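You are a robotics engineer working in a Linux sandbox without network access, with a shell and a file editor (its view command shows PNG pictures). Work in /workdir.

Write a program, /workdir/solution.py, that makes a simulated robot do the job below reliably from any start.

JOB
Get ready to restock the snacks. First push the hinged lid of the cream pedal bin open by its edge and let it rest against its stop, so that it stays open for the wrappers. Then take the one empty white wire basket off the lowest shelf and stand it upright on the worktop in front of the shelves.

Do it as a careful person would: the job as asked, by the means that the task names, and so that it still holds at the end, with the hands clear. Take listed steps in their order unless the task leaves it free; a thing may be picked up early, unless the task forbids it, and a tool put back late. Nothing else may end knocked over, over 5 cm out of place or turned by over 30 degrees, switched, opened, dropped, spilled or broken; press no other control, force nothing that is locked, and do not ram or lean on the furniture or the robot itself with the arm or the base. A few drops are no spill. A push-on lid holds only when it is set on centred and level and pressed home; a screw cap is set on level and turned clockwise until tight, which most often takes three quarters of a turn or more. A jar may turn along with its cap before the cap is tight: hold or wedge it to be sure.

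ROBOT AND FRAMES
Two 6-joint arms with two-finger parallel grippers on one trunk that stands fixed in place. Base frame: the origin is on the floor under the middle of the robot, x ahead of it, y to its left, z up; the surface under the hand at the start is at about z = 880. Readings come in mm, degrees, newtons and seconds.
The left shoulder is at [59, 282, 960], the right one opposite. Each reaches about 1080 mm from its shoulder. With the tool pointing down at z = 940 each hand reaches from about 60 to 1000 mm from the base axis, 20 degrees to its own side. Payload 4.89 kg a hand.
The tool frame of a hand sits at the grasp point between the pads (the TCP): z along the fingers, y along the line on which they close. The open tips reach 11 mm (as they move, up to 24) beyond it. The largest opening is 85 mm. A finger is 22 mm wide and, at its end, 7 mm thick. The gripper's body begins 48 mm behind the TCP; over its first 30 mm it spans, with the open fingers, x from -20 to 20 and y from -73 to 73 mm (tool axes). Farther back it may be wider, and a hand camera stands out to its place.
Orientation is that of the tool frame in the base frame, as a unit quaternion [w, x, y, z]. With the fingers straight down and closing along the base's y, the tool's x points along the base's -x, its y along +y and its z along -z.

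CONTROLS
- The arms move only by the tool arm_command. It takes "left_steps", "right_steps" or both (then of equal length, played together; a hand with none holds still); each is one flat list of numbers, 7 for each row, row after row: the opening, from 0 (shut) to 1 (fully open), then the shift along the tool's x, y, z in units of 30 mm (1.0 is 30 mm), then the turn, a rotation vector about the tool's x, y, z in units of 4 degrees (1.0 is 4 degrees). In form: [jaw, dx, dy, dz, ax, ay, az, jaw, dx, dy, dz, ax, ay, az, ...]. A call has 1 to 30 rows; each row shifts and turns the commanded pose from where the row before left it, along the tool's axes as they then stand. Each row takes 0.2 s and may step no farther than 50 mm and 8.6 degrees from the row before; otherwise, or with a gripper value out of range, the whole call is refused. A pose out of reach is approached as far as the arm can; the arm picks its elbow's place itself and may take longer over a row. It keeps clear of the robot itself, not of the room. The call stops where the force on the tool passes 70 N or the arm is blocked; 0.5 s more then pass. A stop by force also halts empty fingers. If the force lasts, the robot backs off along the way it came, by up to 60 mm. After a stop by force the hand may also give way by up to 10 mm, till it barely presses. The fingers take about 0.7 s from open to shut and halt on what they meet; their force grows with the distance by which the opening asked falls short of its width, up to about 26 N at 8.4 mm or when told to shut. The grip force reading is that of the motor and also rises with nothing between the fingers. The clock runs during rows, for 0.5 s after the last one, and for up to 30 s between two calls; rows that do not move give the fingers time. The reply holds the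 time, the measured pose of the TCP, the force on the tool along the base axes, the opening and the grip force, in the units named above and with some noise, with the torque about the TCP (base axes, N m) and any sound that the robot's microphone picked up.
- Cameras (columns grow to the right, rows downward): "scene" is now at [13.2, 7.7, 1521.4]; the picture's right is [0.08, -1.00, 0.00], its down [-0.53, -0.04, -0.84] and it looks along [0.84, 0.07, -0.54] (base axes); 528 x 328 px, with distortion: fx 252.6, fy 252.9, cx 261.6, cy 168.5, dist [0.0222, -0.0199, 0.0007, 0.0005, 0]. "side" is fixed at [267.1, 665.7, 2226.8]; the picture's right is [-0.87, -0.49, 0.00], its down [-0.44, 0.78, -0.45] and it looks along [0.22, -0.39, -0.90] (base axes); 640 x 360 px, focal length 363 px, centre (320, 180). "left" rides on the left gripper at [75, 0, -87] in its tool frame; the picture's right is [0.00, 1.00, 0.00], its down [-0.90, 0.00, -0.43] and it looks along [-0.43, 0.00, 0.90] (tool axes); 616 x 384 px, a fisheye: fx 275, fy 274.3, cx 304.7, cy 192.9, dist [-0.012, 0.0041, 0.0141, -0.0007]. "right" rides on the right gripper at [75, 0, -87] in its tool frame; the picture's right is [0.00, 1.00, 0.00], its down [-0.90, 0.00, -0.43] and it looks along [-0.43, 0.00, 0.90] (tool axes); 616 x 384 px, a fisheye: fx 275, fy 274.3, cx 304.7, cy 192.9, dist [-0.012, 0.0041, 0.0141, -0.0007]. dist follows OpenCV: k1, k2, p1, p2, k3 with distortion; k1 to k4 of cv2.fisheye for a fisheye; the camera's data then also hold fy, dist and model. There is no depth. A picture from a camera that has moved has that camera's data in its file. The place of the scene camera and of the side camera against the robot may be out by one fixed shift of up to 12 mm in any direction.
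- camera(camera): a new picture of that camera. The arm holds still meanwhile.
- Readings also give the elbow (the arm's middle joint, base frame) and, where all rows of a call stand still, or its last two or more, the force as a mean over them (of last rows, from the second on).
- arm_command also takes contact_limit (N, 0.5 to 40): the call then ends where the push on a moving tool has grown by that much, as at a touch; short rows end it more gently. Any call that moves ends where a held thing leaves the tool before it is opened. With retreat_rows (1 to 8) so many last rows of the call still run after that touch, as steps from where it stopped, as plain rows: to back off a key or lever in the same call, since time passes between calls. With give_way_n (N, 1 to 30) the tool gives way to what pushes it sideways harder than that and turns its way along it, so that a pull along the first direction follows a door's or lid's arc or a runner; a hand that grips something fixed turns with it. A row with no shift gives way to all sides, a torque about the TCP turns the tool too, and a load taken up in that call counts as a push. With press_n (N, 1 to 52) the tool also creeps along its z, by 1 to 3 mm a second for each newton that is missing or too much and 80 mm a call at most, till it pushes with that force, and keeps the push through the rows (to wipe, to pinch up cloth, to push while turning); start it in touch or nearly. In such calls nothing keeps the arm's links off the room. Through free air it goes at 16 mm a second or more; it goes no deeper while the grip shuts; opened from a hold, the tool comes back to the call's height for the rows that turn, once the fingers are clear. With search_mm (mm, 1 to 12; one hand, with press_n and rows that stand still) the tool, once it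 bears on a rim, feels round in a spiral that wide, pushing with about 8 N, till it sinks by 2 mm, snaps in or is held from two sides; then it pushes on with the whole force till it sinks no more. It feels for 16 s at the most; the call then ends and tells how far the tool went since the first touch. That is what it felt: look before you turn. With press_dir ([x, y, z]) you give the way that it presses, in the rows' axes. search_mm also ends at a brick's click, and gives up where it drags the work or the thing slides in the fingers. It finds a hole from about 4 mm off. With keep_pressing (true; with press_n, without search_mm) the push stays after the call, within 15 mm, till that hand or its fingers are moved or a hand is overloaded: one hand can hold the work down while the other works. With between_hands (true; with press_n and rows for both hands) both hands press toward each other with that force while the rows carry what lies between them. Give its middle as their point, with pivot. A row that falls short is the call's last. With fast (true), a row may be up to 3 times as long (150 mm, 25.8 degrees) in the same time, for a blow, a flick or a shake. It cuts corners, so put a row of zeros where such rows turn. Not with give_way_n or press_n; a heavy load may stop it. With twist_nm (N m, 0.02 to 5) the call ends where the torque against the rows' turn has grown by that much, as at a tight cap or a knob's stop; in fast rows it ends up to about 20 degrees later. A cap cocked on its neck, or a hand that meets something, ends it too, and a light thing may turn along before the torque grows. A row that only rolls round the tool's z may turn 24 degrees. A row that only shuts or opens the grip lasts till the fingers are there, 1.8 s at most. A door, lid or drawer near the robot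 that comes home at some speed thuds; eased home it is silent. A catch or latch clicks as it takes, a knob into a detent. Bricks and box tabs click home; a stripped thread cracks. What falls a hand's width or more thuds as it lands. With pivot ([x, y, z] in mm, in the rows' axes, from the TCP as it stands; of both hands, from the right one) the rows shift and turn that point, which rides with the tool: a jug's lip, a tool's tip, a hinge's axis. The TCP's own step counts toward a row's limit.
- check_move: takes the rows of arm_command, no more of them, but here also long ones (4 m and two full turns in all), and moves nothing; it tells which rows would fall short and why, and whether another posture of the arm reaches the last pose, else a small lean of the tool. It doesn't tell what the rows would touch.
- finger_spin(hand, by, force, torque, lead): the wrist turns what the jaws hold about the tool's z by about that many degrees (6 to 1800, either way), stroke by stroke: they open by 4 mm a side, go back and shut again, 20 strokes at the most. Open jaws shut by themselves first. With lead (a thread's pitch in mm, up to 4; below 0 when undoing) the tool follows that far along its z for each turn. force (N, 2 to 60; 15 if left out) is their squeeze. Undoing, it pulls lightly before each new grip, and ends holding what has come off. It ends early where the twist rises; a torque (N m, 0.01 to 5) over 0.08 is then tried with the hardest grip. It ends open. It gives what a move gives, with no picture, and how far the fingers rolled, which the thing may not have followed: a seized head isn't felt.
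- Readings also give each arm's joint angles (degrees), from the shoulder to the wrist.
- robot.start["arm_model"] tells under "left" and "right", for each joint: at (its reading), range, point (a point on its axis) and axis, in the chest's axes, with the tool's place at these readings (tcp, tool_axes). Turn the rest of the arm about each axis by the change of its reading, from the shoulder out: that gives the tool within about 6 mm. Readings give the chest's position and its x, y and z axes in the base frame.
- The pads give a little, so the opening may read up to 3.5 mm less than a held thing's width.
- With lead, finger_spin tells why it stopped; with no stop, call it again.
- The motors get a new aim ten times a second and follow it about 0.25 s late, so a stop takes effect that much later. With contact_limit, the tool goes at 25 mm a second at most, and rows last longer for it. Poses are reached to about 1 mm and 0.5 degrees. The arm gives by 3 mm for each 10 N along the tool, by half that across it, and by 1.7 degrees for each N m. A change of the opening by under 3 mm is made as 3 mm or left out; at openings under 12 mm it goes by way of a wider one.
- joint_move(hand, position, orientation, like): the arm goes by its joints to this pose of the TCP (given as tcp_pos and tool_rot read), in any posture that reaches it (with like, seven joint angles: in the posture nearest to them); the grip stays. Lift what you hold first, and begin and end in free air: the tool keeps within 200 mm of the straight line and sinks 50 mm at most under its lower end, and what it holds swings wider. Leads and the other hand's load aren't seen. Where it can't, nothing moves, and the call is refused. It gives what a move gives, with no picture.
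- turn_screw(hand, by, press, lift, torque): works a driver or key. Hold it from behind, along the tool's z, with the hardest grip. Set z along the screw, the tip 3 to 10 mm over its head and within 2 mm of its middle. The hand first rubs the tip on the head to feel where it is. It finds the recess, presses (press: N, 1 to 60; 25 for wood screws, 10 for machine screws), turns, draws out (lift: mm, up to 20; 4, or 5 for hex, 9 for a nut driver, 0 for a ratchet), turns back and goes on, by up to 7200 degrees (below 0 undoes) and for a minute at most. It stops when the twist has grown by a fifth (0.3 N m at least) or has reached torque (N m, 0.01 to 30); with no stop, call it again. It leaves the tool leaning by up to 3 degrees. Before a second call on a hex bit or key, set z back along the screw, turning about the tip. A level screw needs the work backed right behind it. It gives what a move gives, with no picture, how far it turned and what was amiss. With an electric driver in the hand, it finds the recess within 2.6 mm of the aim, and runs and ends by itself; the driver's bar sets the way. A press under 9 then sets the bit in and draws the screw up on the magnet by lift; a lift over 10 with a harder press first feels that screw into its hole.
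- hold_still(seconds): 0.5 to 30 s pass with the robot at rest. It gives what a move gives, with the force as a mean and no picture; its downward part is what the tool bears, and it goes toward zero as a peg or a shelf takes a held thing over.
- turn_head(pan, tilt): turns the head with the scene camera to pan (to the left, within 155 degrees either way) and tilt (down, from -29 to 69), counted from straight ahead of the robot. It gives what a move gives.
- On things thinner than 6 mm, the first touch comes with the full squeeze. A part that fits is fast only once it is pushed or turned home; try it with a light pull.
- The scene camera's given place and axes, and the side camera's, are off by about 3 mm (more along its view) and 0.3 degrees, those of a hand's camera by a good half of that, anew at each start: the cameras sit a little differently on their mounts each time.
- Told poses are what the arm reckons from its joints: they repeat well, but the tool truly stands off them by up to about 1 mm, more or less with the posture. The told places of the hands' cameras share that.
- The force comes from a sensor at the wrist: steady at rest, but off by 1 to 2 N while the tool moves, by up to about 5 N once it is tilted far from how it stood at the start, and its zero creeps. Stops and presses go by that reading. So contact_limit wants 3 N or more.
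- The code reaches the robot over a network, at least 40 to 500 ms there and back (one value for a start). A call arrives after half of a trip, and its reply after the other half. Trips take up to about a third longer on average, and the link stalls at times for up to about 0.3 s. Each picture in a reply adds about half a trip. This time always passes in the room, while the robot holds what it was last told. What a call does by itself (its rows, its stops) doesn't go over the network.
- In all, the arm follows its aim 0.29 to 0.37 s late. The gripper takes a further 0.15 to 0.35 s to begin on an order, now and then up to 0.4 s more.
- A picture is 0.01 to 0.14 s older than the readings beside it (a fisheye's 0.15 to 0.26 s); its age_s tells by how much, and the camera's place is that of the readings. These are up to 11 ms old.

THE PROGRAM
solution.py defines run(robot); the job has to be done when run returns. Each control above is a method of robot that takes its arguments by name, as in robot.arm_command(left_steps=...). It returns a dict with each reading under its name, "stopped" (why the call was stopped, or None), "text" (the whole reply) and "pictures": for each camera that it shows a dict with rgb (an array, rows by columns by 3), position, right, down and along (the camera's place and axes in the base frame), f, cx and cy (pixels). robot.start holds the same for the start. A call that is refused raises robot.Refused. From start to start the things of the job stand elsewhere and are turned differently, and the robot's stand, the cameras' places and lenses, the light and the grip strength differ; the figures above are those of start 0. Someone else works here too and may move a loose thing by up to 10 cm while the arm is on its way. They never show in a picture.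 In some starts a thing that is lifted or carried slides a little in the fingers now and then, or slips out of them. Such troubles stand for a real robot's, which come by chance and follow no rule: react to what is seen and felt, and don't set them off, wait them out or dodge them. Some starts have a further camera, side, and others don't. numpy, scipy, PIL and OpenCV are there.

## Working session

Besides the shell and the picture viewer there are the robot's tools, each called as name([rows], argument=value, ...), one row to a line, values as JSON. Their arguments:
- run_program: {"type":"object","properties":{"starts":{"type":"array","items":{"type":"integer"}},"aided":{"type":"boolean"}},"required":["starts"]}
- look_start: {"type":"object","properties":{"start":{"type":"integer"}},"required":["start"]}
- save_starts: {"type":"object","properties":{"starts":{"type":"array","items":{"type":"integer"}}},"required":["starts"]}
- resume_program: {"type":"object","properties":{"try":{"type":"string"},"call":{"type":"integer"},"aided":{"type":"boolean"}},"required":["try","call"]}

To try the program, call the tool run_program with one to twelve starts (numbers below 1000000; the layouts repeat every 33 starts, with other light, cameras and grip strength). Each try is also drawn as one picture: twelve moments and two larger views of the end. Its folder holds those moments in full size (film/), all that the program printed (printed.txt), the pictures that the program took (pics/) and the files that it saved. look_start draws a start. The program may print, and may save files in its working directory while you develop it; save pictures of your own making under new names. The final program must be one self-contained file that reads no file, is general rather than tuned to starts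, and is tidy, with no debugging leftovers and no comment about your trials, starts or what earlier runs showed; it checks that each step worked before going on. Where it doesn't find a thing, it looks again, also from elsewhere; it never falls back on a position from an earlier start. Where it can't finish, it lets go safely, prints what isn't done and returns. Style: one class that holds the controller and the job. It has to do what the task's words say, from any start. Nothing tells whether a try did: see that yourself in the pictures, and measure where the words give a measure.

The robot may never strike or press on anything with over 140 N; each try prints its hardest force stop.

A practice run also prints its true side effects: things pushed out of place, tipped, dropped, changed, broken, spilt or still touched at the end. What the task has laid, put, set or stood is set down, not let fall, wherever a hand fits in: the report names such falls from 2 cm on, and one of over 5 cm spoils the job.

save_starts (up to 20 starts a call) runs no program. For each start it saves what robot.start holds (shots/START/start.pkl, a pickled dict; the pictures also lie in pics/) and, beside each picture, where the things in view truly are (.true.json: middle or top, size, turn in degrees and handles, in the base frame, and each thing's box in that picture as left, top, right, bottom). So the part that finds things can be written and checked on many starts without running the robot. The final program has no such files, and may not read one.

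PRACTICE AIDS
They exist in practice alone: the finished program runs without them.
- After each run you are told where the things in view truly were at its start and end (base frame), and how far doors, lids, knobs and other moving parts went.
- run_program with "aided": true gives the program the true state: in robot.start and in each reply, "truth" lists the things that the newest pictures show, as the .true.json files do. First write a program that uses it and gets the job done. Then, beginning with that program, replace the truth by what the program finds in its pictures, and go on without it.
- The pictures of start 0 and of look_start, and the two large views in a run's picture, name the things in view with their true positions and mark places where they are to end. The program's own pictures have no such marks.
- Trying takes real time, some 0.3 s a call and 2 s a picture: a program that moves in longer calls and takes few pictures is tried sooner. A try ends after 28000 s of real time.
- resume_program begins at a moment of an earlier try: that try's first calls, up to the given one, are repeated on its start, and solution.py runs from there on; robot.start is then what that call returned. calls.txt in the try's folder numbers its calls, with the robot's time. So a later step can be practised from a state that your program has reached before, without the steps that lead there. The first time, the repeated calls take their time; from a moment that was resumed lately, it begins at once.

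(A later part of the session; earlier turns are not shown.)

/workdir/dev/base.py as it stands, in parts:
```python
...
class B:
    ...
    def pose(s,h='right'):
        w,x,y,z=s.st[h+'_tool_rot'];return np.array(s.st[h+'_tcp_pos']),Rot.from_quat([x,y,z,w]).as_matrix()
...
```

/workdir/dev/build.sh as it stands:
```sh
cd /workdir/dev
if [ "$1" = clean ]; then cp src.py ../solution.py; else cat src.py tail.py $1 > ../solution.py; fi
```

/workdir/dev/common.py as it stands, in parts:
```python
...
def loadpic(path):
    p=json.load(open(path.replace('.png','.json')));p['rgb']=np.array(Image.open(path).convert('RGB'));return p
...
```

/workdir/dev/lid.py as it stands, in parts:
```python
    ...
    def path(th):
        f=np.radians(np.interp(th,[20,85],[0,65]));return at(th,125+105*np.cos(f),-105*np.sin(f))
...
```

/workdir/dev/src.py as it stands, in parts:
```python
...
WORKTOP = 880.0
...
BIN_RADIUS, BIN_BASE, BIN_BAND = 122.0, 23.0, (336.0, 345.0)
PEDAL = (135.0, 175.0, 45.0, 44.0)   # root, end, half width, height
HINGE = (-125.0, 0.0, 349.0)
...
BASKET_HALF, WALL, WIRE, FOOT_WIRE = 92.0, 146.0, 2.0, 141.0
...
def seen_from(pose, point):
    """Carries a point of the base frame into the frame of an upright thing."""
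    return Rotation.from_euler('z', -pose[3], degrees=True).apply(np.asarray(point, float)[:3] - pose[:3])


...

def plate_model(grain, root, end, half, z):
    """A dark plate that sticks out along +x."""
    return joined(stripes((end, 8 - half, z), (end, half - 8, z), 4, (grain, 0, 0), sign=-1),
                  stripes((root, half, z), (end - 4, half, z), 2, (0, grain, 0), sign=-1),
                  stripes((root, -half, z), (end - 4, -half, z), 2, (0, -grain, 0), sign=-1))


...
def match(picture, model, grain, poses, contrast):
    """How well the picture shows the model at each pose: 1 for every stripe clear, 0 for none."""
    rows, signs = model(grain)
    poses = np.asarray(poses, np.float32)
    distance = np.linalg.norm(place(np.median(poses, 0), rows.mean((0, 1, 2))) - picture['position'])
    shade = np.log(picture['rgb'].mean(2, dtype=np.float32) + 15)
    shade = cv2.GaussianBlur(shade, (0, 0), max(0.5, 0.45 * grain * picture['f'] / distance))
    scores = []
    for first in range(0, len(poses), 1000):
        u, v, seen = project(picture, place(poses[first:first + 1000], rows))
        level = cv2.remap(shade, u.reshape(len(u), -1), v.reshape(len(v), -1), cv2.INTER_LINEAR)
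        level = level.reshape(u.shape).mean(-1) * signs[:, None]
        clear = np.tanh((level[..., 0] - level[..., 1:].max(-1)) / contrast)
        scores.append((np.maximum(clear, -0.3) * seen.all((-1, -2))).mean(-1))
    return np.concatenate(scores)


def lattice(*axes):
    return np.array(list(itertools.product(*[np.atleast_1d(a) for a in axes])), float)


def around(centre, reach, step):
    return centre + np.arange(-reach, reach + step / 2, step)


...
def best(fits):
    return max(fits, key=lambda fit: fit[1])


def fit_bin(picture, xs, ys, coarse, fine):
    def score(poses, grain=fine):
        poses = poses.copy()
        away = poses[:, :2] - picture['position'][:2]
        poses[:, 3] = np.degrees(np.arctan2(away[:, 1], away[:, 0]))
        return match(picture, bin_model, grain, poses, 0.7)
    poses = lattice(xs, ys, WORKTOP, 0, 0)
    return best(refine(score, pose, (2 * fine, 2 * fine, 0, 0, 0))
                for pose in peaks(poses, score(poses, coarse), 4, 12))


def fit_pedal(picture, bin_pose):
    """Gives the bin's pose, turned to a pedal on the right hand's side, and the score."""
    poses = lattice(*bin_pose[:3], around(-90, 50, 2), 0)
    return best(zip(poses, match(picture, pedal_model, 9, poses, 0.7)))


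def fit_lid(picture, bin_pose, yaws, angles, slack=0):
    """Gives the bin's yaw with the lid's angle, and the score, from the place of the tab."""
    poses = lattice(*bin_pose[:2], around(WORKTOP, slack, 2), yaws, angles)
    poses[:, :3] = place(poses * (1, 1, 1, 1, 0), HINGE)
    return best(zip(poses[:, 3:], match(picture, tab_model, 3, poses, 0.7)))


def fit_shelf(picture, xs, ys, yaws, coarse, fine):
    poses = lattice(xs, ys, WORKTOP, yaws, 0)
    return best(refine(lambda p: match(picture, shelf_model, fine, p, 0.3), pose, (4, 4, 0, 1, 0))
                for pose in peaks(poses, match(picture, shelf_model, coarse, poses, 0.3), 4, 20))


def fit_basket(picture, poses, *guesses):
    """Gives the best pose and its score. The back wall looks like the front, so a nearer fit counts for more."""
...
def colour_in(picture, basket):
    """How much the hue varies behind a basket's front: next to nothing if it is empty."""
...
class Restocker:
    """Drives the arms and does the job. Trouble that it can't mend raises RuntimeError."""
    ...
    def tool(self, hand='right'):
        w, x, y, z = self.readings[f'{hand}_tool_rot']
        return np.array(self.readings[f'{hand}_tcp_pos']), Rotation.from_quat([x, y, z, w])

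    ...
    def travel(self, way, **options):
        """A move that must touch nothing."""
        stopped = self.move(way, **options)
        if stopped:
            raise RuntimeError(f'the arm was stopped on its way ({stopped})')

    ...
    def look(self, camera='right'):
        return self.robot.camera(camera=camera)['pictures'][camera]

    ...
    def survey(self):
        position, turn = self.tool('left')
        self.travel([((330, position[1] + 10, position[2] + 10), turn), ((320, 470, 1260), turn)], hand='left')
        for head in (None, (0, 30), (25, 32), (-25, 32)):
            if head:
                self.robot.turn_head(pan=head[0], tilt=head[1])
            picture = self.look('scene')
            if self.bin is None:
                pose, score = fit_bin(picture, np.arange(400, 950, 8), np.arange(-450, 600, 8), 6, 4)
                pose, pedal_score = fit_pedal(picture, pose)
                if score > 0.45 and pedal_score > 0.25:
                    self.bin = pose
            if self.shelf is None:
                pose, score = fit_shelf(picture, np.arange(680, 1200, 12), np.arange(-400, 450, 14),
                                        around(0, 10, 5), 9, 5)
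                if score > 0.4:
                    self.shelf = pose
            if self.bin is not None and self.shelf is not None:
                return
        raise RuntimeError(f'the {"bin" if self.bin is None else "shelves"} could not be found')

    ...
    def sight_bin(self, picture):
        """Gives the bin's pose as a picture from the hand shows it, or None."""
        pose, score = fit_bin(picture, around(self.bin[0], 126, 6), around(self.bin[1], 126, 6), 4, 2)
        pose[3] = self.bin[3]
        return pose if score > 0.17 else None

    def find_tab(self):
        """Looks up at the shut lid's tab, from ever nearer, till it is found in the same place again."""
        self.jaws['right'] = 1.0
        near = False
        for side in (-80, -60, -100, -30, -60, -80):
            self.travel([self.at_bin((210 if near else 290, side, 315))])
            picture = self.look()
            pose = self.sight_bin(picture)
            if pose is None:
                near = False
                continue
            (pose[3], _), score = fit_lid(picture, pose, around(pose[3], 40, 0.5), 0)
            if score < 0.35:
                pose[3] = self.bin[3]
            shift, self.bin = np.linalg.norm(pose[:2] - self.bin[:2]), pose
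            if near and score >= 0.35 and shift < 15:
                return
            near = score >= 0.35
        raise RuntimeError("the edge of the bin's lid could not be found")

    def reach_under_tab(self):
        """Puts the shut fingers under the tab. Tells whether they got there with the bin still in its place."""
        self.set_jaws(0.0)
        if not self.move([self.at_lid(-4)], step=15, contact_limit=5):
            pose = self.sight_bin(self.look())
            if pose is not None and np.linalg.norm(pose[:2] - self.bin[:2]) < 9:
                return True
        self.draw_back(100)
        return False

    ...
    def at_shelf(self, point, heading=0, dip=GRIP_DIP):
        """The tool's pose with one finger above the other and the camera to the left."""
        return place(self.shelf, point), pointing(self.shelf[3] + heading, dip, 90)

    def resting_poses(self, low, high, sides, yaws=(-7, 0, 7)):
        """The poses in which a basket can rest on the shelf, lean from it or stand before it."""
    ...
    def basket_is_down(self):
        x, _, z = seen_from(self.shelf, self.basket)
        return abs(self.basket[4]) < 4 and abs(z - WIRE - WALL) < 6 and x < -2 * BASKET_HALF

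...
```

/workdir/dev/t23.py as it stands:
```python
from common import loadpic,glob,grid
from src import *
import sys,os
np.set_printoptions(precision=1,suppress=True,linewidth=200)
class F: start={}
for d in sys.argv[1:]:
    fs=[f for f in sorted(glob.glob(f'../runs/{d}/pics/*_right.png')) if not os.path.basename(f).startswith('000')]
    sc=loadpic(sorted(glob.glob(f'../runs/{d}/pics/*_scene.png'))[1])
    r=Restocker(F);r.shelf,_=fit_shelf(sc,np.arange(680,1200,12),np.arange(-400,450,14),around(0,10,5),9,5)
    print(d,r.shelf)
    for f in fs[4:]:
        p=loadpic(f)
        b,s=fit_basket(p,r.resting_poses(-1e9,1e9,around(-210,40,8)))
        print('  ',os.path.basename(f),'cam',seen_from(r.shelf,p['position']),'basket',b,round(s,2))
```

```bash
cd /workdir/dev; cp src.py src_v1.py; python3 - <<'E'
s=open('src.py').read()
def rep(a,b):
    global s
    assert s.count(a)==1,a
    s=s.replace(a,b)
rep("""PEDAL = (135.0""","""MOUTH = (116.0, 344.0)               # radius, height
PEDAL = (135.0""")
rep('''def plate_model(''','''def mouth_model(grain):
    """The edge of the open bin's dark mouth, as seen from above and from -x."""
    angle = np.radians(np.arange(0, 360, 4.5)).reshape(16, 5)
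    ring = np.stack([np.cos(angle), np.sin(angle), 0 * angle], -1)
    edge = MOUTH[0] * ring + (0, 0, MOUTH[1])
    out = grain * (ring + 0.6 * ring[..., :1] * (0, 0, 1))
    return np.stack([edge - out, edge + out, edge + out], 1), np.full(len(edge), -1)


def plate_model(''')
rep('''def fit_bin(picture, xs, ys, coarse, fine):
    def score(poses, grain=fine):
        poses = poses.copy()
        away = poses[:, :2] - picture['position'][:2]
        poses[:, 3] = np.degrees(np.arctan2(away[:, 1], away[:, 0]))
        return match(picture, bin_model, grain, poses, 0.7)
''','''def facing(picture, poses):
    """Turns poses of a round thing so that its x points away from the camera."""
    poses, away = poses.copy(), poses[:, :2] - picture['position'][:2]
    poses[:, 3] = np.degrees(np.arctan2(away[:, 1], away[:, 0]))
    return poses


def fit_bin(picture, xs, ys, coarse, fine):
    def score(poses, grain=fine):
        return match(picture, bin_model, grain, facing(picture, poses), 0.7)
''')
rep('''def fit_pedal(''','''def fit_mouth(picture, bin_pose):
    """Finds the open bin near a pose. Its height is left free, to take up the camera's error of tilt."""
    for reach, step, slack, grain in ((126, 6, 0, 5), (20, 2, 8, 2)):
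        poses = lattice(around(bin_pose[0], reach, step), around(bin_pose[1], reach, step),
                        around(WORKTOP, slack, 1), bin_pose[3], 0)
        bin_pose, score = best(zip(poses, match(picture, mouth_model, grain, facing(picture, poses), 1.0)))
    return bin_pose, score


def fit_pedal(''')
rep("match(picture, tab_model, 3, poses, 0.7)","match(picture, tab_model, 3, poses, 0.5)")
rep('''            pose = self.sight_bin(picture)
            if pose is not None:
                (_, angle), score = fit_lid(picture, pose, pose[3], np.arange(60, 102, 0.25), 6)
                if score > 0.42:
                    self.bin = pose
                    return angle
''','''            pose, mouth_score = fit_mouth(picture, self.bin)
            (_, angle), tab_score = fit_lid(picture, pose, pose[3], np.arange(60, 102, 0.25), 8)
            if mouth_score > 0.4 and tab_score > 0.4:
                self.bin[:2] = pose[:2]
                return angle
''')
open('src.py','w').write(s)
E
cat > t28.py <<'E'
from common import loadpic,glob,grid,json
from src import *
import sys,os,pickle
from multiprocessing import Pool
cv2.setNumThreads(1)
np.set_printoptions(precision=2,suppress=True,linewidth=220)
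class F: start={}
def one(d):
    fs=[f for f in sorted(glob.glob(d+'/pics/*_right.png')) if not os.path.basename(f).startswith('000')]
    sc=loadpic(sorted(glob.glob(d+'/pics/*_scene.png'))[1]);o={}
    b,o['scene bin']=fit_bin(sc,np.arange(400,950,8),np.arange(-450,600,8),6,4);b,o['pedal']=fit_pedal(sc,b)
    B=np.array([round((b[0]-10)/50)*50+10,round((b[1]-20)/50)*50+20,880,-90,0.]);o['pedal yaw']=b[3]+90
    sh,o['scene shelf']=fit_shelf(sc,np.arange(680,1200,12),np.arange(-400,450,14),around(0,10,5),9,5)
    for k in range(3):
        p=loadpic(fs[k]);q,o[f'bin{k}']=fit_bin(p,around(b[0],126,6),around(b[1],126,6),4,2);q[3]=b[3]
        o[f'shift{k}']=np.linalg.norm(q[:2]-b[:2]);o[f'err{k}']=np.linalg.norm(q[:2]-B[:2])
        if k<2:
            (q[3],_),o[f'tab{k}']=fit_lid(p,q,around(q[3],40,.5),0);b=q;o[f'yaw{k}']=q[3]+90
    o['bright']=np.percentile(p['rgb'].mean(2),90)
    p=loadpic(fs[3]);q,o['mouth']=fit_mouth(p,b);(_,o['angle']),o['opentab']=fit_lid(p,q,q[3],np.arange(60,102,.25),8);o['mouth z']=q[2]-880
    for f in fs[4:]:
        p=loadpic(f);c=seen_from(sh,p['position'])
        if abs(c[0]+360)<25 and abs(c[2]-353)<8:
            x,y,_,yaw,_=sh;s2,o['hand shelf']=fit_shelf(p,around(x,40,8),around(y,40,8),around(yaw,6,3),5,3)
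            o['shelf x']=s2[0]-B[0];o['shelf y']=s2[1]-B[1];o['shelf yaw']=s2[3]
            r=Restocker(F);r.shelf=s2
            k,o['basket']=fit_basket(p,r.resting_poses(-100,170,around(-212,110,8)));o['colour']=colour_in(p,k)
            p=loadpic(fs[-1]);k,o['final']=fit_basket(p,r.resting_poses(-300,-200,around(-212,40,8)));o['final z']=k[2]-1028;o['final lean']=k[4]
            break
    return d[8:],o
D=[d for d in sorted(sum([glob.glob(f'../runs/{a}*') for a in sys.argv[1:]],[]))]
R=Pool(2).map(one,D)
for k in R[0][1]:
    v=sorted((o[k],d[4:]) for d,o in R if k in o)
    print(k.ljust(12),len(v),'low',[(round(float(a),2),b) for a,b in v[:3]],'med %.2f'%v[len(v)//2][0],'high',[(round(float(a),2),b) for a,b in v[-2:]])
E
timeout 570 python3 t28.py 009 013 014
```

```text
scene bin    36 low [(0.57, 'start364'), (0.65, 'start358'), (0.68, 'start22')] med 0.77 high [(0.85, 'start107'), (0.86, 'start1062')]
pedal        36 low [(0.43, 'start19'), (0.46, 'start6'), (0.46, 'start18')] med 0.50 high [(0.58, 'start30'), (0.61, 'start1327')]
pedal yaw    36 low [(-14.0, 'start1028'), (-14.0, 'start14'), (-12.0, 'start102')] med -10.00 high [(2.0, 'start23'), (2.0, 'start990')]
scene shelf  36 low [(0.54, 'start359'), (0.55, 'start123'), (0.55, 'start11')] med 0.63 high [(0.66, 'start101'), (0.67, 'start125')]
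bin0         36 low [(0.41, 'start1662'), (0.42, 'start103'), (0.42, 'start1028')] med 0.43 high [(0.45, 'start30'), (0.45, 'start119')]
shift0       36 low [(1.0, 'start109'), (3.0, 'start123'), (3.16, 'start23')] med 8.06 high [(15.62, 'start125'), (18.68, 'start990')]
err0         36 low [(1.0, 'start1327'), (1.0, 'start18'), (1.0, 'start22')] med 3.16 high [(6.4, 'start685'), (8.06, 'start364')]
tab0         36 low [(0.71, 'start102'), (0.72, 'start18'), (0.74, 'start1028')] med 0.80 high [(0.94, 'start123'), (0.95, 'start1062')]
yaw0         36 low [(-2.0, 'start1028'), (-2.0, 'start109'), (-2.0, 'start1327')] med -1.00 high [(0.5, 'start364'), (0.5, 'start7')]
bin1         36 low [(0.39, 'start1662'), (0.4, 'start1028'), (0.4, 'start364')] med 0.41 high [(0.43, 'start5'), (0.43, 'start11')]
shift1       36 low [(0.0, 'start123'), (0.0, 'start1327'), (0.0, 'start359')] med 1.41 high [(2.24, 'start990'), (2.83, 'start364')]
err1         36 low [(1.0, 'start1327'), (1.0, 'start16'), (1.0, 'start18')] med 2.24 high [(5.39, 'start364'), (6.4, 'start685')]
tab1         36 low [(0.95, 'start1662'), (0.95, 'start101'), (0.95, 'start362')] med 0.97 high [(0.97, 'start30'), (0.98, 'start119')]
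yaw1         36 low [(-1.0, 'start119'), (-0.5, 'start1028'), (-0.5, 'start103')] med 0.00 high [(1.0, 'start364'), (1.0, 'start7')]
bin2         36 low [(0.23, 'start364'), (0.26, 'start7'), (0.27, 'start23')] med 0.30 high [(0.32, 'start22'), (0.33, 'start359')]
shift2       36 low [(0.0, 'start101'), (0.0, 'start102'), (0.0, 'start1062')] med 1.00 high [(2.0, 'start119'), (2.24, 'start364')]
err2         36 low [(0.0, 'start18'), (0.0, 'start5'), (1.0, 'start1327')] med 2.24 high [(4.0, 'start990'), (7.21, 'start685')]
bright       36 low [(120.33, 'start364'), (129.67, 'start1327'), (134.0, 'start7')] med 159.67 high [(201.0, 'start103'), (204.0, 'start19')]
mouth        36 low [(0.61, 'start1662'), (0.63, 'start126'), (0.63, 'start1028')] med 0.66 high [(0.7, 'start119'), (0.7, 'start1327')]
angle        36 low [(93.5, 'start102'), (93.5, 'start1062'), (93.5, 'start11')] med 94.25 high [(95.25, 'start14'), (95.25, 'start359')]
opentab      36 low [(0.82, 'start1662'), (0.82, 'start1028'), (0.83, 'start6')] med 0.87 high [(0.91, 'start30'), (0.92, 'start1327')]
mouth z      36 low [(-5.0, 'start364'), (-3.0, 'start120'), (-2.0, 'start1028')] med 0.00 high [(2.0, 'start359'), (3.0, 'start685')]
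hand shelf   35 low [(0.32, 'start362'), (0.33, 'start685'), (0.35, 'start1662')] med 0.45 high [(0.48, 'start7'), (0.49, 'start5')]
shelf x      35 low [(261.0, 'start685'), (262.0, 'start14'), (263.0, 'start6')] med 265.00 high [(270.0, 'start119'), (271.0, 'start125')]
shelf y      35 low [(-124.0, 'start119'), (-124.0, 'start22'), (-124.0, 'start685')] med -121.00 high [(-119.0, 'start7'), (-118.0, 'start116')]
shelf yaw    35 low [(-1.0, 'start107'), (-1.0, 'start11'), (-0.75, 'start125')] med -0.25 high [(0.25, 'start126'), (0.25, 'start7')]
basket       35 low [(0.51, 'start25'), (0.52, 'start1662'), (0.58, 'start16')] med 0.71 high [(0.79, 'start5'), (0.81, 'start119')]
colour       35 low [(0.02, 'start126'), (0.02, 'start685'), (0.02, 'start103')] med 0.04 high [(0.07, 'start1062'), (0.07, 'start1327')]
final        35 low [(0.04, 'start6'), (0.54, 'start19'), (0.56, 'start1662')] med 0.64 high [(0.69, 'start359'), (0.71, 'start1327')]
final z      35 low [(-3.75, 'start1662'), (-3.0, 'start116'), (-3.0, 'start358')] med 0.50 high [(3.0, 'start362'), (3.25, 'start685')]
final lean   35 low [(-0.25, 'start108'), (-0.25, 'start109'), (-0.25, 'start11')] med 0.00 high [(0.25, 'start685'), (1.25, 'start6')]
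```

```bash
cd /workdir/dev; python3 - <<'E'
s=open('src.py').read()
def rep(a,b):
    global s
    assert s.count(a)==1,a
    s=s.replace(a,b)
rep("""    shade = np.log(picture['rgb'].mean(2, dtype=np.float32) + 15)
""","""    grey = picture['rgb'].mean(2, dtype=np.float32)
    shade = np.log(grey + 1 + grey.mean() / 9)
""")
rep('''        """Gives the bin's pose as a picture from the hand shows it, or None."""
''','''        """Gives the bin's pose as a picture from the hand shows it, and the score."""
''')
rep("        return pose if score > 0.17 else None\n","        return pose, score\n")
rep('''            pose = self.sight_bin(picture)
            if pose is None:
''','''            pose, score = self.sight_bin(picture)
            if score < 0.2:
''')
rep('''            pose = self.sight_bin(self.look())
            if pose is not None and np.linalg.norm(pose[:2] - self.bin[:2]) < 9:
''','''            pose, _ = self.sight_bin(self.look())
            if np.linalg.norm(pose[:2] - self.bin[:2]) < 9:
''')
rep("abs(z - WIRE - WALL) < 6","abs(z - WIRE - WALL) < 10")
rep("if score > 0.45 and pedal_score > 0.25","if score > 0.4 and pedal_score > 0.25")
rep("""                if score > 0.4:
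                    self.shelf = pose""","""                if score > 0.35:
                    self.shelf = pose""")
open('src.py','w').write(s)
E
timeout 570 python3 t28.py 009 013 014
```

```text
scene bin    36 low [(0.57, 'start364'), (0.66, 'start358'), (0.68, 'start22')] med 0.78 high [(0.85, 'start107'), (0.88, 'start1062')]
pedal        36 low [(0.43, 'start19'), (0.45, 'start126'), (0.45, 'start18')] med 0.50 high [(0.59, 'start30'), (0.62, 'start1327')]
pedal yaw    36 low [(-14.0, 'start1028'), (-14.0, 'start14'), (-12.0, 'start102')] med -10.00 high [(2.0, 'start23'), (2.0, 'start990')]
scene shelf  36 low [(0.54, 'start359'), (0.55, 'start123'), (0.55, 'start11')] med 0.63 high [(0.66, 'start101'), (0.67, 'start125')]
bin0         36 low [(0.41, 'start1662'), (0.41, 'start103'), (0.42, 'start440')] med 0.44 high [(0.46, 'start119'), (0.46, 'start1327')]
shift0       36 low [(1.0, 'start109'), (3.0, 'start123'), (3.16, 'start23')] med 8.06 high [(15.3, 'start7'), (18.68, 'start990')]
err0         36 low [(1.0, 'start1327'), (1.0, 'start18'), (1.0, 'start22')] med 3.16 high [(6.4, 'start685'), (8.06, 'start364')]
tab0         36 low [(0.72, 'start102'), (0.72, 'start18'), (0.75, 'start1028')] med 0.81 high [(0.94, 'start123'), (0.96, 'start1062')]
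yaw0         36 low [(-2.0, 'start1028'), (-2.0, 'start109'), (-2.0, 'start1327')] med -1.00 high [(0.5, 'start364'), (0.5, 'start7')]
bin1         36 low [(0.39, 'start1662'), (0.4, 'start1028'), (0.4, 'start440')] med 0.42 high [(0.44, 'start1327'), (0.44, 'start30')]
shift1       36 low [(0.0, 'start123'), (0.0, 'start1327'), (0.0, 'start359')] med 1.41 high [(2.24, 'start990'), (2.83, 'start364')]
err1         36 low [(1.0, 'start1327'), (1.0, 'start16'), (1.0, 'start18')] med 2.24 high [(5.39, 'start364'), (6.4, 'start685')]
tab1         36 low [(0.95, 'start1662'), (0.95, 'start101'), (0.96, 'start362')] med 0.97 high [(0.98, 'start30'), (0.98, 'start119')]
yaw1         36 low [(-1.0, 'start119'), (-0.5, 'start1028'), (-0.5, 'start103')] med 0.00 high [(1.0, 'start364'), (1.0, 'start7')]
bin2         36 low [(0.25, 'start364'), (0.27, 'start23'), (0.27, 'start1028')] med 0.31 high [(0.33, 'start359'), (0.34, 'start1327')]
shift2       36 low [(0.0, 'start101'), (0.0, 'start102'), (0.0, 'start1062')] med 1.00 high [(2.0, 'start119'), (2.24, 'start364')]
err2         36 low [(0.0, 'start18'), (0.0, 'start5'), (1.0, 'start1327')] med 2.24 high [(4.0, 'start990'), (7.21, 'start685')]
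bright       36 low [(120.33, 'start364'), (129.67, 'start1327'), (134.0, 'start7')] med 159.67 high [(201.0, 'start103'), (204.0, 'start19')]
mouth        36 low [(0.61, 'start1662'), (0.63, 'start126'), (0.63, 'start18')] med 0.67 high [(0.72, 'start119'), (0.72, 'start1327')]
angle        36 low [(93.5, 'start102'), (93.5, 'start1062'), (93.5, 'start11')] med 94.25 high [(95.25, 'start14'), (95.25, 'start359')]
opentab      36 low [(0.82, 'start1662'), (0.82, 'start1028'), (0.83, 'start18')] med 0.87 high [(0.92, 'start30'), (0.93, 'start1327')]
mouth z      36 low [(-5.0, 'start364'), (-3.0, 'start120'), (-2.0, 'start1028')] med 0.00 high [(2.0, 'start359'), (3.0, 'start685')]
hand shelf   35 low [(0.32, 'start362'), (0.33, 'start685'), (0.35, 'start1662')] med 0.45 high [(0.48, 'start7'), (0.49, 'start5')]
shelf x      35 low [(261.0, 'start685'), (262.0, 'start14'), (263.0, 'start6')] med 265.00 high [(270.0, 'start119'), (271.0, 'start125')]
shelf y      35 low [(-124.0, 'start119'), (-124.0, 'start22'), (-124.0, 'start685')] med -121.00 high [(-118.0, 'start116'), (-117.0, 'start30')]
shelf yaw    35 low [(-1.0, 'start107'), (-0.75, 'start125'), (-0.75, 'start30')] med -0.25 high [(0.25, 'start126'), (0.25, 'start7')]
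basket       35 low [(0.52, 'start25'), (0.53, 'start1662'), (0.59, 'start16')] med 0.72 high [(0.79, 'start1327'), (0.81, 'start119')]
colour       35 low [(0.02, 'start126'), (0.02, 'start685'), (0.02, 'start103')] med 0.04 high [(0.07, 'start1062'), (0.07, 'start1327')]
final        35 low [(0.04, 'start6'), (0.54, 'start19'), (0.56, 'start1662')] med 0.65 high [(0.69, 'start359'), (0.72, 'start1327')]
final z      35 low [(-3.75, 'start1662'), (-3.0, 'start116'), (-3.0, 'start358')] med 0.50 high [(3.0, 'start362'), (3.25, 'start685')]
final lean   35 low [(-0.25, 'start108'), (-0.25, 'start109'), (-0.25, 'start11')] med 0.00 high [(0.25, 'start685'), (1.25, 'start6')]
```

```bash
cd /workdir/dev; sh build.sh clean; timeout 300 python3 t23.py 014_start685
```

```text
014_start685 [878.  -56.  880.   -0.2   0. ]
   023_right.png cam [-361.2 -168.1  354.1] basket [ 963.4 -259.8 1067.8   -2.8   -0.2] 0.62
   026_right.png cam [-164.6 -128.1  218.5] basket [ 958.3 -258.4 1070.    -1.8    0. ] 0.7
   029_right.png cam [ -72.7 -127.   219.4] basket [ 956.6 -257.6 1069.2   -3.     0.8] 0.73
   036_right.png cam [-458.7 -141.6  283.1] basket [ 991.8 -269.8 1070.2   -4.2    0. ] 0.55
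   039_right.png cam [-165.5 -139.2  219.8] basket [ 986.3 -269.2 1069.8   -3.5    0.5] 0.74
   042_right.png cam [ -44.5 -137.5  219.2] basket [ 984.8 -269.7 1069.5   -3.2    0.2] 0.69
   046_right.png cam [  24.1 -139.4  212.7] basket [ 983.8 -270.3 1070.2   -3.     0.2] 0.48
   057_right.png cam [-459.1 -156.5  282.2] basket [ 627.8 -270.4 1031.2   -2.5    0.2] 0.68
```

run_program(starts=[364,2014,2027,2028,2029,2031,2032,2035,2036,2043])

```text
start 364: the program ran to its end; ended at 90 s after 30 calls; force stops 0; side effects: none; picture: runs/015_start364/film.png
truly, at the start (base frame, mm): pedal bin lid middle [560.0, 119.0, 1243.0], turned to -0.0 degrees (shut 0.0, open 94.0); fruit snack basket middle [902.0, -213.0, 993.0], turned -93.0 degrees; worktop in front of the shelves top [585.0, 0.0, 880.0], turned -90.0 degrees; jar lid middle [700.0, -430.0, 972.0], turned -80.0 degrees; pedal bin middle [560.0, 120.0, 1052.0], turned 0.0 degrees; popping corn jar middle [700.0, -430.0, 927.0], turned -80.0 degrees; pedal middle [560.0, -30.0, 919.0], turned to -0.0 degrees (shut 0.0, open 6.0); chopped peanut jar middle [878.0, -53.0, 1236.0], turned -90.0 degrees; wooden jar lid middle [878.0, -53.0, 1286.0], turned -90.0 degrees; almond jar middle [955.0, -239.0, 1259.0], turned -90.0 degrees
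truly, at the end (base frame, mm): pedal bin lid middle [560.0, 268.0, 1354.0], turned to 94.0 degrees (shut 0.0, open 94.0); fruit snack basket middle [671.0, -210.0, 955.0], turned -92.0 degrees; worktop in front of the shelves top [585.0, 0.0, 880.0], turned -90.0 degrees; pedal middle [560.0, -30.0, 919.0], turned to -0.0 degrees (shut 0.0, open 6.0); jar lid middle [700.0, -430.0, 972.0], turned -80.0 degrees; pedal bin middle [560.0, 120.0, 1052.0], turned 0.0 degrees; popping corn jar middle [700.0, -430.0, 927.0], turned -80.0 degrees; jar lid middle [854.0, -43.0, 1041.0], turned -85.0 degrees
truly, parts that move: pedal bin lid turns from 0 (shut) to 94 (open) degrees: -0 at the start, -0 to 94 on the way, 94 at the end; pedal turns from 0 (shut) to 6 (open) degrees: -0 at the start, -0 to -0 on the way, -0 at the end; dial turns from 0 (shut) to 355 (open) degrees: 0 at the start, 0 to 0 on the way, 0 at the end; top right pantry counter drawer slides from 0 (shut) to 705 (open) mm: 0 at the start, 0 to 0 on the way, 0 at the end
Done: the bin's lid is open and the empty basket stands on the worktop.

start 2014: the program ran to its end; ended at 89 s after 30 calls; force stops 0; side effects: none; picture: runs/015_start2014/film.png
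truly, at the start (base frame, mm): pedal bin lid middle [560.0, 119.0, 1243.0], turned to -0.0 degrees (shut 0.0, open 94.0); fruit snack basket middle [902.0, -213.0, 993.0], turned -93.0 degrees; worktop in front of the shelves top [585.0, 0.0, 880.0], turned -90.0 degrees; jar lid middle [700.0, -430.0, 972.0], turned -80.0 degrees; pedal bin middle [560.0, 120.0, 1052.0], turned 0.0 degrees; popping corn jar middle [700.0, -430.0, 927.0], turned -80.0 degrees; pedal middle [560.0, -30.0, 919.0], turned to -0.0 degrees (shut 0.0, open 6.0); chopped peanut jar middle [878.0, -53.0, 1236.0], turned -90.0 degrees; wooden jar lid middle [878.0, -53.0, 1286.0], turned -90.0 degrees; almond jar middle [955.0, -239.0, 1259.0], turned -90.0 degrees
truly, at the end (base frame, mm): pedal bin lid middle [560.0, 268.0, 1354.0], turned to 94.0 degrees (shut 0.0, open 94.0); fruit snack basket middle [674.0, -211.0, 955.0], turned -92.0 degrees; worktop in front of the shelves top [585.0, 0.0, 880.0], turned -90.0 degrees; pedal middle [560.0, -30.0, 919.0], turned to -0.0 degrees (shut 0.0, open 6.0); jar lid middle [700.0, -430.0, 972.0], turned -80.0 degrees; pedal bin middle [560.0, 120.0, 1052.0], turned 0.0 degrees; popping corn jar middle [700.0, -430.0, 927.0], turned -80.0 degrees; jar lid middle [854.0, -43.0, 1041.0], turned -85.0 degrees
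truly, parts that move: pedal bin lid turns from 0 (shut) to 94 (open) degrees: -0 at the start, -0 to 94 on the way, 94 at the end; pedal turns from 0 (shut) to 6 (open) degrees: -0 at the start, -0 to -0 on the way, -0 at the end; dial turns from 0 (shut) to 355 (open) degrees: 0 at the start, 0 to 0 on the way, 0 at the end; top right pantry counter drawer slides from 0 (shut) to 705 (open) mm: 0 at the start, 0 to 0 on the way, 0 at the end
Done: the bin's lid is open and the empty basket stands on the worktop.

start 2027: the program ran to its end; ended at 100 s after 31 calls; force stops 0; side effects: none; picture: runs/015_start2027/film.png
truly, at the start (base frame, mm): pedal bin lid middle [710.0, 169.0, 1243.0], turned to -0.0 degrees (shut 0.0, open 94.0); fruit snack basket middle [1059.0, -163.0, 995.0], turned -93.0 degrees; worktop in front of the shelves top [735.0, 50.0, 880.0], turned -90.0 degrees; pedal bin middle [710.0, 170.0, 1052.0], turned 0.0 degrees; jar lid middle [850.0, -380.0, 972.0], turned -80.0 degrees
truly, at the end (base frame, mm): pedal bin lid middle [710.0, 318.0, 1354.0], turned to 94.0 degrees (shut 0.0, open 94.0); fruit snack basket middle [823.0, -164.0, 955.0], turned -93.0 degrees; worktop in front of the shelves top [735.0, 50.0, 880.0], turned -90.0 degrees; pedal middle [710.0, 20.0, 919.0], turned to -0.0 degrees (shut 0.0, open 6.0); jar lid middle [850.0, -380.0, 972.0], turned -80.0 degrees; pedal bin middle [710.0, 170.0, 1052.0], turned 0.0 degrees; popping corn jar middle [850.0, -380.0, 927.0], turned -80.0 degrees; jar lid middle [1010.0, 7.0, 1041.0], turned -86.0 degrees
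truly, parts that move: pedal bin lid turns from 0 (shut) to 94 (open) degrees: -0 at the start, -0 to 94 on the way, 94 at the end; pedal turns from 0 (shut) to 6 (open) degrees: -0 at the start, -0 to -0 on the way, -0 at the end; dial turns from 0 (shut) to 355 (open) degrees: 0 at the start, 0 to 0 on the way, 0 at the end; top right pantry counter drawer slides from 0 (shut) to 705 (open) mm: 0 at the start, 0 to 0 on the way, 0 at the end
Done: the bin's lid is open and the empty basket stands on the worktop.

start 2028: the program ran to its end; ended at 93 s after 30 calls; force stops 0; side effects: none; picture: runs/015_start2028/film.png
truly, at the start (base frame, mm): pedal bin lid middle [660.0, 119.0, 1243.0], turned to -0.0 degrees (shut 0.0, open 94.0); fruit snack basket middle [1015.0, -213.0, 995.0], turned -93.0 degrees; worktop in front of the shelves top [685.0, 0.0, 880.0], turned -90.0 degrees; pedal bin middle [660.0, 120.0, 1052.0], turned 0.0 degrees; jar lid middle [800.0, -430.0, 972.0], turned -80.0 degrees; pedal middle [660.0, -30.0, 919.0], turned to -0.0 degrees (shut 0.0, open 6.0); kitchen scale tare button middle [764.0, 435.0, 899.0], slid to -0.0 (shut 0.0, open 2.0); popping corn jar middle [800.0, -430.0, 927.0], turned -80.0 degrees
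truly, at the end (base frame, mm): pedal bin lid middle [660.0, 268.0, 1354.0], turned to 94.0 degrees (shut 0.0, open 94.0); fruit snack basket middle [773.0, -211.0, 955.0], turned -91.0 degrees; worktop in front of the shelves top [685.0, 0.0, 880.0], turned -90.0 degrees; pedal middle [660.0, -30.0, 919.0], turned to -0.0 degrees (shut 0.0, open 6.0); jar lid middle [800.0, -430.0, 972.0], turned -80.0 degrees; popping corn jar middle [800.0, -430.0, 927.0], turned -80.0 degrees; pedal bin middle [660.0, 120.0, 1052.0], turned 0.0 degrees; jar lid middle [970.0, -43.0, 1045.0], turned -87.0 degrees
truly, parts that move: pedal bin lid turns from 0 (shut) to 94 (open) degrees: -0 at the start, -0 to 94 on the way, 94 at the end; pedal turns from 0 (shut) to 6 (open) degrees: -0 at the start, -0 to -0 on the way, -0 at the end; kitchen scale tare button slides from 0 (shut) to 2 (open) mm: -0 at the start, -0 to -0 on the way, -0 at the end; dial turns from 0 (shut) to 355 (open) degrees: 0 at the start, 0 to 0 on the way, 0 at the end; top right pantry counter drawer slides from 0 (shut) to 705 (open) mm: 0 at the start, 0 to 0 on the way, 0 at the end
Done: the bin's lid is open and the empty basket stands on the worktop.

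start 2029: the program ran to its end; ended at 114 s after 34 calls; force stops 0; side effects: none; picture: runs/015_start2029/film.png
truly, at the start (base frame, mm): pedal bin lid middle [660.0, 119.0, 1243.0], turned to -0.0 degrees (shut 0.0, open 94.0); fruit snack basket middle [1139.0, -197.0, 995.0], turned 96.0 degrees; worktop in front of the shelves top [685.0, 0.0, 880.0], turned -90.0 degrees; pedal bin middle [660.0, 120.0, 1052.0], turned 0.0 degrees; jar lid middle [800.0, -430.0, 972.0], turned -80.0 degrees; pedal middle [660.0, -30.0, 919.0], turned to -0.0 degrees (shut 0.0, open 6.0); kitchen scale tare button middle [764.0, 435.0, 899.0], slid to -0.0 (shut 0.0, open 2.0); popping corn jar middle [800.0, -430.0, 927.0], turned -80.0 degrees
truly, at the end (base frame, mm): pedal bin lid middle [660.0, 268.0, 1354.0], turned to 94.0 degrees (shut 0.0, open 94.0); fruit snack basket middle [772.0, -193.0, 955.0], turned 93.0 degrees; worktop in front of the shelves top [685.0, 0.0, 880.0], turned -90.0 degrees; pedal middle [660.0, -30.0, 919.0], turned to -0.0 degrees (shut 0.0, open 6.0); jar lid middle [800.0, -430.0, 972.0], turned -80.0 degrees; pedal bin middle [660.0, 120.0, 1052.0], turned 0.0 degrees; popping corn jar middle [800.0, -430.0, 927.0], turned -80.0 degrees
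truly, parts that move: pedal bin lid turns from 0 (shut) to 94 (open) degrees: -0 at the start, -0 to 94 on the way, 94 at the end; pedal turns from 0 (shut) to 6 (open) degrees: -0 at the start, -0 to -0 on the way, -0 at the end; kitchen scale tare button slides from 0 (shut) to 2 (open) mm: -0 at the start, -0 to -0 on the way, -0 at the end; dial turns from 0 (shut) to 355 (open) degrees: 0 at the start, 0 to 0 on the way, 0 at the end; top right pantry counter drawer slides from 0 (shut) to 705 (open) mm: 0 at the start, 0 to 0 on the way, 0 at the end
Done: the bin's lid is open and the empty basket stands on the worktop.

start 2031: the program ran to its end; ended at 116 s after 35 calls; force stops 0; side effects: none; picture: runs/015_start2031/film.png
truly, at the start (base frame, mm): pedal bin lid middle [660.0, 219.0, 1243.0], turned to -0.0 degrees (shut 0.0, open 94.0); fruit snack basket middle [1048.0, -118.0, 995.0], turned 90.0 degrees; worktop in front of the shelves top [685.0, 100.0, 880.0], turned -90.0 degrees; pedal bin middle [660.0, 220.0, 1052.0], turned 0.0 degrees; jar lid middle [800.0, -330.0, 972.0], turned -80.0 degrees; pedal middle [660.0, 70.0, 919.0], turned to -0.0 degrees (shut 0.0, open 6.0); popping corn jar middle [800.0, -330.0, 927.0], turned -80.0 degrees
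truly, at the end (base frame, mm): pedal bin lid middle [660.0, 368.0, 1354.0], turned to 94.0 degrees (shut 0.0, open 94.0); fruit snack basket middle [775.0, -104.0, 955.0], turned 90.0 degrees; worktop in front of the shelves top [685.0, 100.0, 880.0], turned -90.0 degrees; pedal middle [660.0, 70.0, 919.0], turned to -0.0 degrees (shut 0.0, open 6.0); jar lid middle [800.0, -330.0, 972.0], turned -80.0 degrees; pedal bin middle [660.0, 220.0, 1052.0], turned 0.0 degrees; popping corn jar middle [800.0, -330.0, 927.0], turned -80.0 degrees
truly, parts that move: pedal bin lid turns from 0 (shut) to 94 (open) degrees: -0 at the start, -0 to 94 on the way, 94 at the end; pedal turns from 0 (shut) to 6 (open) degrees: -0 at the start, -0 to -0 on the way, -0 at the end; dial turns from 0 (shut) to 355 (open) degrees: 0 at the start, 0 to 0 on the way, 0 at the end; top right pantry counter drawer slides from 0 (shut) to 705 (open) mm: 0 at the start, 0 to 0 on the way, 0 at the end
Done: the bin's lid is open and the empty basket stands on the worktop.

start 2032: the program ran to its end; ended at 93 s after 31 calls; force stops 0; side effects: none; picture: runs/015_start2032/film.png
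truly, at the start (base frame, mm): pedal bin lid middle [610.0, 269.0, 1243.0], turned to -0.0 degrees (shut 0.0, open 94.0); fruit snack basket middle [954.0, -63.0, 993.0], turned -92.0 degrees; worktop in front of the shelves top [635.0, 150.0, 880.0], turned -90.0 degrees; jar lid middle [750.0, -280.0, 972.0], turned -80.0 degrees; pedal bin middle [610.0, 270.0, 1052.0], turned 0.0 degrees; popping corn jar middle [750.0, -280.0, 927.0], turned -80.0 degrees; pedal middle [610.0, 120.0, 919.0], turned to -0.0 degrees (shut 0.0, open 6.0); flour scoop middle [530.0, -550.0, 901.0], turned -70.0 degrees
truly, at the end (base frame, mm): pedal bin lid middle [610.0, 418.0, 1354.0], turned to 94.0 degrees (shut 0.0, open 94.0); fruit snack basket middle [722.0, -60.0, 955.0], turned -91.0 degrees; worktop in front of the shelves top [635.0, 150.0, 880.0], turned -90.0 degrees; pedal middle [610.0, 120.0, 919.0], turned to -0.0 degrees (shut 0.0, open 6.0); jar lid middle [750.0, -280.0, 972.0], turned -80.0 degrees; pedal bin middle [610.0, 270.0, 1052.0], turned 0.0 degrees; popping corn jar middle [750.0, -280.0, 927.0], turned -80.0 degrees; jar lid middle [907.0, 107.0, 1041.0], turned -85.0 degrees
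truly, parts that move: pedal bin lid turns from 0 (shut) to 94 (open) degrees: -0 at the start, -0 to 94 on the way, 94 at the end; pedal turns from 0 (shut) to 6 (open) degrees: -0 at the start, -0 to -0 on the way, -0 at the end; dial turns from 0 (shut) to 355 (open) degrees: 0 at the start, 0 to 0 on the way, 0 at the end; top right pantry counter drawer slides from 0 (shut) to 705 (open) mm: 0 at the start, 0 to 0 on the way, 0 at the end
Done: the bin's lid is open and the empty basket stands on the worktop.

start 2035: the program ran to its end; ended at 96 s after 32 calls; force stops 0; side effects: none; picture: runs/015_start2035/film.png
truly, at the start (base frame, mm): pedal bin lid middle [610.0, 219.0, 1243.0], turned to -0.0 degrees (shut 0.0, open 94.0); fruit snack basket middle [1018.0, -119.0, 995.0], turned -92.0 degrees; worktop in front of the shelves top [635.0, 100.0, 880.0], turned -90.0 degrees; jar lid middle [750.0, -330.0, 972.0], turned -80.0 degrees; pedal bin middle [610.0, 220.0, 1052.0], turned 0.0 degrees; popping corn jar middle [750.0, -330.0, 927.0], turned -80.0 degrees; pedal middle [610.0, 70.0, 919.0], turned to -0.0 degrees (shut 0.0, open 6.0)
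truly, at the end (base frame, mm): pedal bin lid middle [610.0, 368.0, 1354.0], turned to 94.0 degrees (shut 0.0, open 94.0); fruit snack basket middle [724.0, -116.0, 955.0], turned -91.0 degrees; worktop in front of the shelves top [635.0, 100.0, 880.0], turned -90.0 degrees; pedal middle [610.0, 70.0, 919.0], turned to -0.0 degrees (shut 0.0, open 6.0); jar lid middle [750.0, -330.0, 972.0], turned -80.0 degrees; popping corn jar middle [750.0, -330.0, 927.0], turned -80.0 degrees; pedal bin middle [610.0, 220.0, 1052.0], turned 0.0 degrees
truly, parts that move: pedal bin lid turns from 0 (shut) to 94 (open) degrees: -0 at the start, -0 to 94 on the way, 94 at the end; pedal turns from 0 (shut) to 6 (open) degrees: -0 at the start, -0 to -0 on the way, -0 at the end; dial turns from 0 (shut) to 355 (open) degrees: 0 at the start, 0 to 0 on the way, 0 at the end; top right pantry counter drawer slides from 0 (shut) to 705 (open) mm: 0 at the start, 0 to 0 on the way, 0 at the end
Done: the bin's lid is open and the empty basket stands on the worktop.

start 2036: the program ran to its end; ended at 93 s after 31 calls; force stops 0; side effects: none; picture: runs/015_start2036/film.png
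truly, at the start (base frame, mm): pedal bin lid middle [710.0, 269.0, 1243.0], turned to -0.0 degrees (shut 0.0, open 94.0); fruit snack basket middle [1049.0, -63.0, 993.0], turned -93.0 degrees; pedal bin middle [710.0, 270.0, 1052.0], turned 0.0 degrees; pedal middle [710.0, 120.0, 919.0], turned to -0.0 degrees (shut 0.0, open 6.0); jar lid middle [850.0, -280.0, 972.0], turned -80.0 degrees; flour scoop middle [630.0, -550.0, 901.0], turned -70.0 degrees
truly, at the end (base frame, mm): pedal bin lid middle [710.0, 418.0, 1354.0], turned to 94.0 degrees (shut 0.0, open 94.0); fruit snack basket middle [822.0, -58.0, 955.0], turned -90.0 degrees; worktop in front of the shelves top [735.0, 150.0, 880.0], turned -90.0 degrees; pedal middle [710.0, 120.0, 919.0], turned to -0.0 degrees (shut 0.0, open 6.0); jar lid middle [850.0, -280.0, 972.0], turned -80.0 degrees; pedal bin middle [710.0, 270.0, 1052.0], turned 0.0 degrees; popping corn jar middle [850.0, -280.0, 927.0], turned -80.0 degrees; jar lid middle [1000.0, 107.0, 1041.0], turned -85.0 degrees
truly, parts that move: pedal bin lid turns from 0 (shut) to 94 (open) degrees: -0 at the start, -0 to 94 on the way, 94 at the end; pedal turns from 0 (shut) to 6 (open) degrees: -0 at the start, -0 to -0 on the way, -0 at the end; dial turns from 0 (shut) to 355 (open) degrees: 0 at the start, 0 to 0 on the way, 0 at the end; top right pantry counter drawer slides from 0 (shut) to 705 (open) mm: 0 at the start, 0 to 0 on the way, 0 at the end
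Done: the bin's lid is open and the empty basket stands on the worktop.

start 2043: the program ran to its end; ended at 97 s after 32 calls; force stops 0; side effects: none; picture: runs/015_start2043/film.png
truly, at the start (base frame, mm): pedal bin lid middle [560.0, 119.0, 1243.0], turned to -0.0 degrees (shut 0.0, open 94.0); fruit snack basket middle [977.0, -213.0, 995.0], turned -93.0 degrees; worktop in front of the shelves top [585.0, 0.0, 880.0], turned -90.0 degrees; jar lid middle [700.0, -430.0, 972.0], turned -80.0 degrees; pedal bin middle [560.0, 120.0, 1052.0], turned 0.0 degrees; popping corn jar middle [700.0, -430.0, 927.0], turned -80.0 degrees; pedal middle [560.0, -30.0, 919.0], turned to -0.0 degrees (shut 0.0, open 6.0); chopped peanut jar middle [878.0, -53.0, 1236.0], turned -90.0 degrees; wooden jar lid middle [878.0, -53.0, 1286.0], turned -90.0 degrees; almond jar middle [955.0, -239.0, 1259.0], turned -90.0 degrees
truly, at the end (base frame, mm): pedal bin lid middle [560.0, 268.0, 1354.0], turned to 94.0 degrees (shut 0.0, open 94.0); fruit snack basket middle [670.0, -211.0, 955.0], turned -92.0 degrees; worktop in front of the shelves top [585.0, 0.0, 880.0], turned -90.0 degrees; pedal middle [560.0, -30.0, 919.0], turned to -0.0 degrees (shut 0.0, open 6.0); jar lid middle [700.0, -430.0, 972.0], turned -80.0 degrees; popping corn jar middle [700.0, -430.0, 927.0], turned -80.0 degrees; pedal bin middle [560.0, 120.0, 1052.0], turned 0.0 degrees
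truly, parts that move: pedal bin lid turns from 0 (shut) to 94 (open) degrees: -0 at the start, -0 to 94 on the way, 94 at the end; pedal turns from 0 (shut) to 6 (open) degrees: -0 at the start, -0 to -0 on the way, -0 at the end; dial turns from 0 (shut) to 355 (open) degrees: 0 at the start, 0 to 0 on the way, 0 at the end; top right pantry counter drawer slides from 0 (shut) to 705 (open) mm: 0 at the start, 0 to 0 on the way, 0 at the end
Done: the bin's lid is open and the empty basket stands on the worktop.
```

```bash
cd /workdir/dev; cat > tail3.py <<'E'

# ---- DEV REACH + LID FAULTS ----
_run3 = Restocker.run
def _frun3(self):
    state = dict(lid=None)
    push = self.push_lid
    def push_lid(a, b):
        if state['lid'] is None:
            b = state['lid'] = 40 if self.bin[1] > 245 else 83
        push(a, b)
    self.push_lid = push_lid
    grip = self.grip_basket
    def grip_basket():
        x, y, z = seen_from(self.shelf, self.basket)
        self.travel([self.at_shelf((-75, y, z + 6))])
        for heading, dip in ((0, 15), (8, 15), (0, 8), (10, 8)):
            position, turn = self.tool(); rows = []
            for xx in range(60, 161, 10):
                goal, gt = self.at_shelf((xx, y, z), heading, dip)
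                rows += [0.4, *turn.inv().apply(goal - position) / 30, *(turn.inv() * gt).as_rotvec(degrees=True) / 4]
                position, turn = goal, gt
            r = self.robot.check_move(right_steps=[float(v) for v in rows])
            print('REACH rim now', round(x), heading, dip, r['text'][:330].replace('\n', ' | '))
        self.grip_basket = grip
        return grip()
    self.grip_basket = grip_basket
    _run3(self)
Restocker.run = _frun3
E
sh build.sh tail3.py
```

```text
(no output)
```

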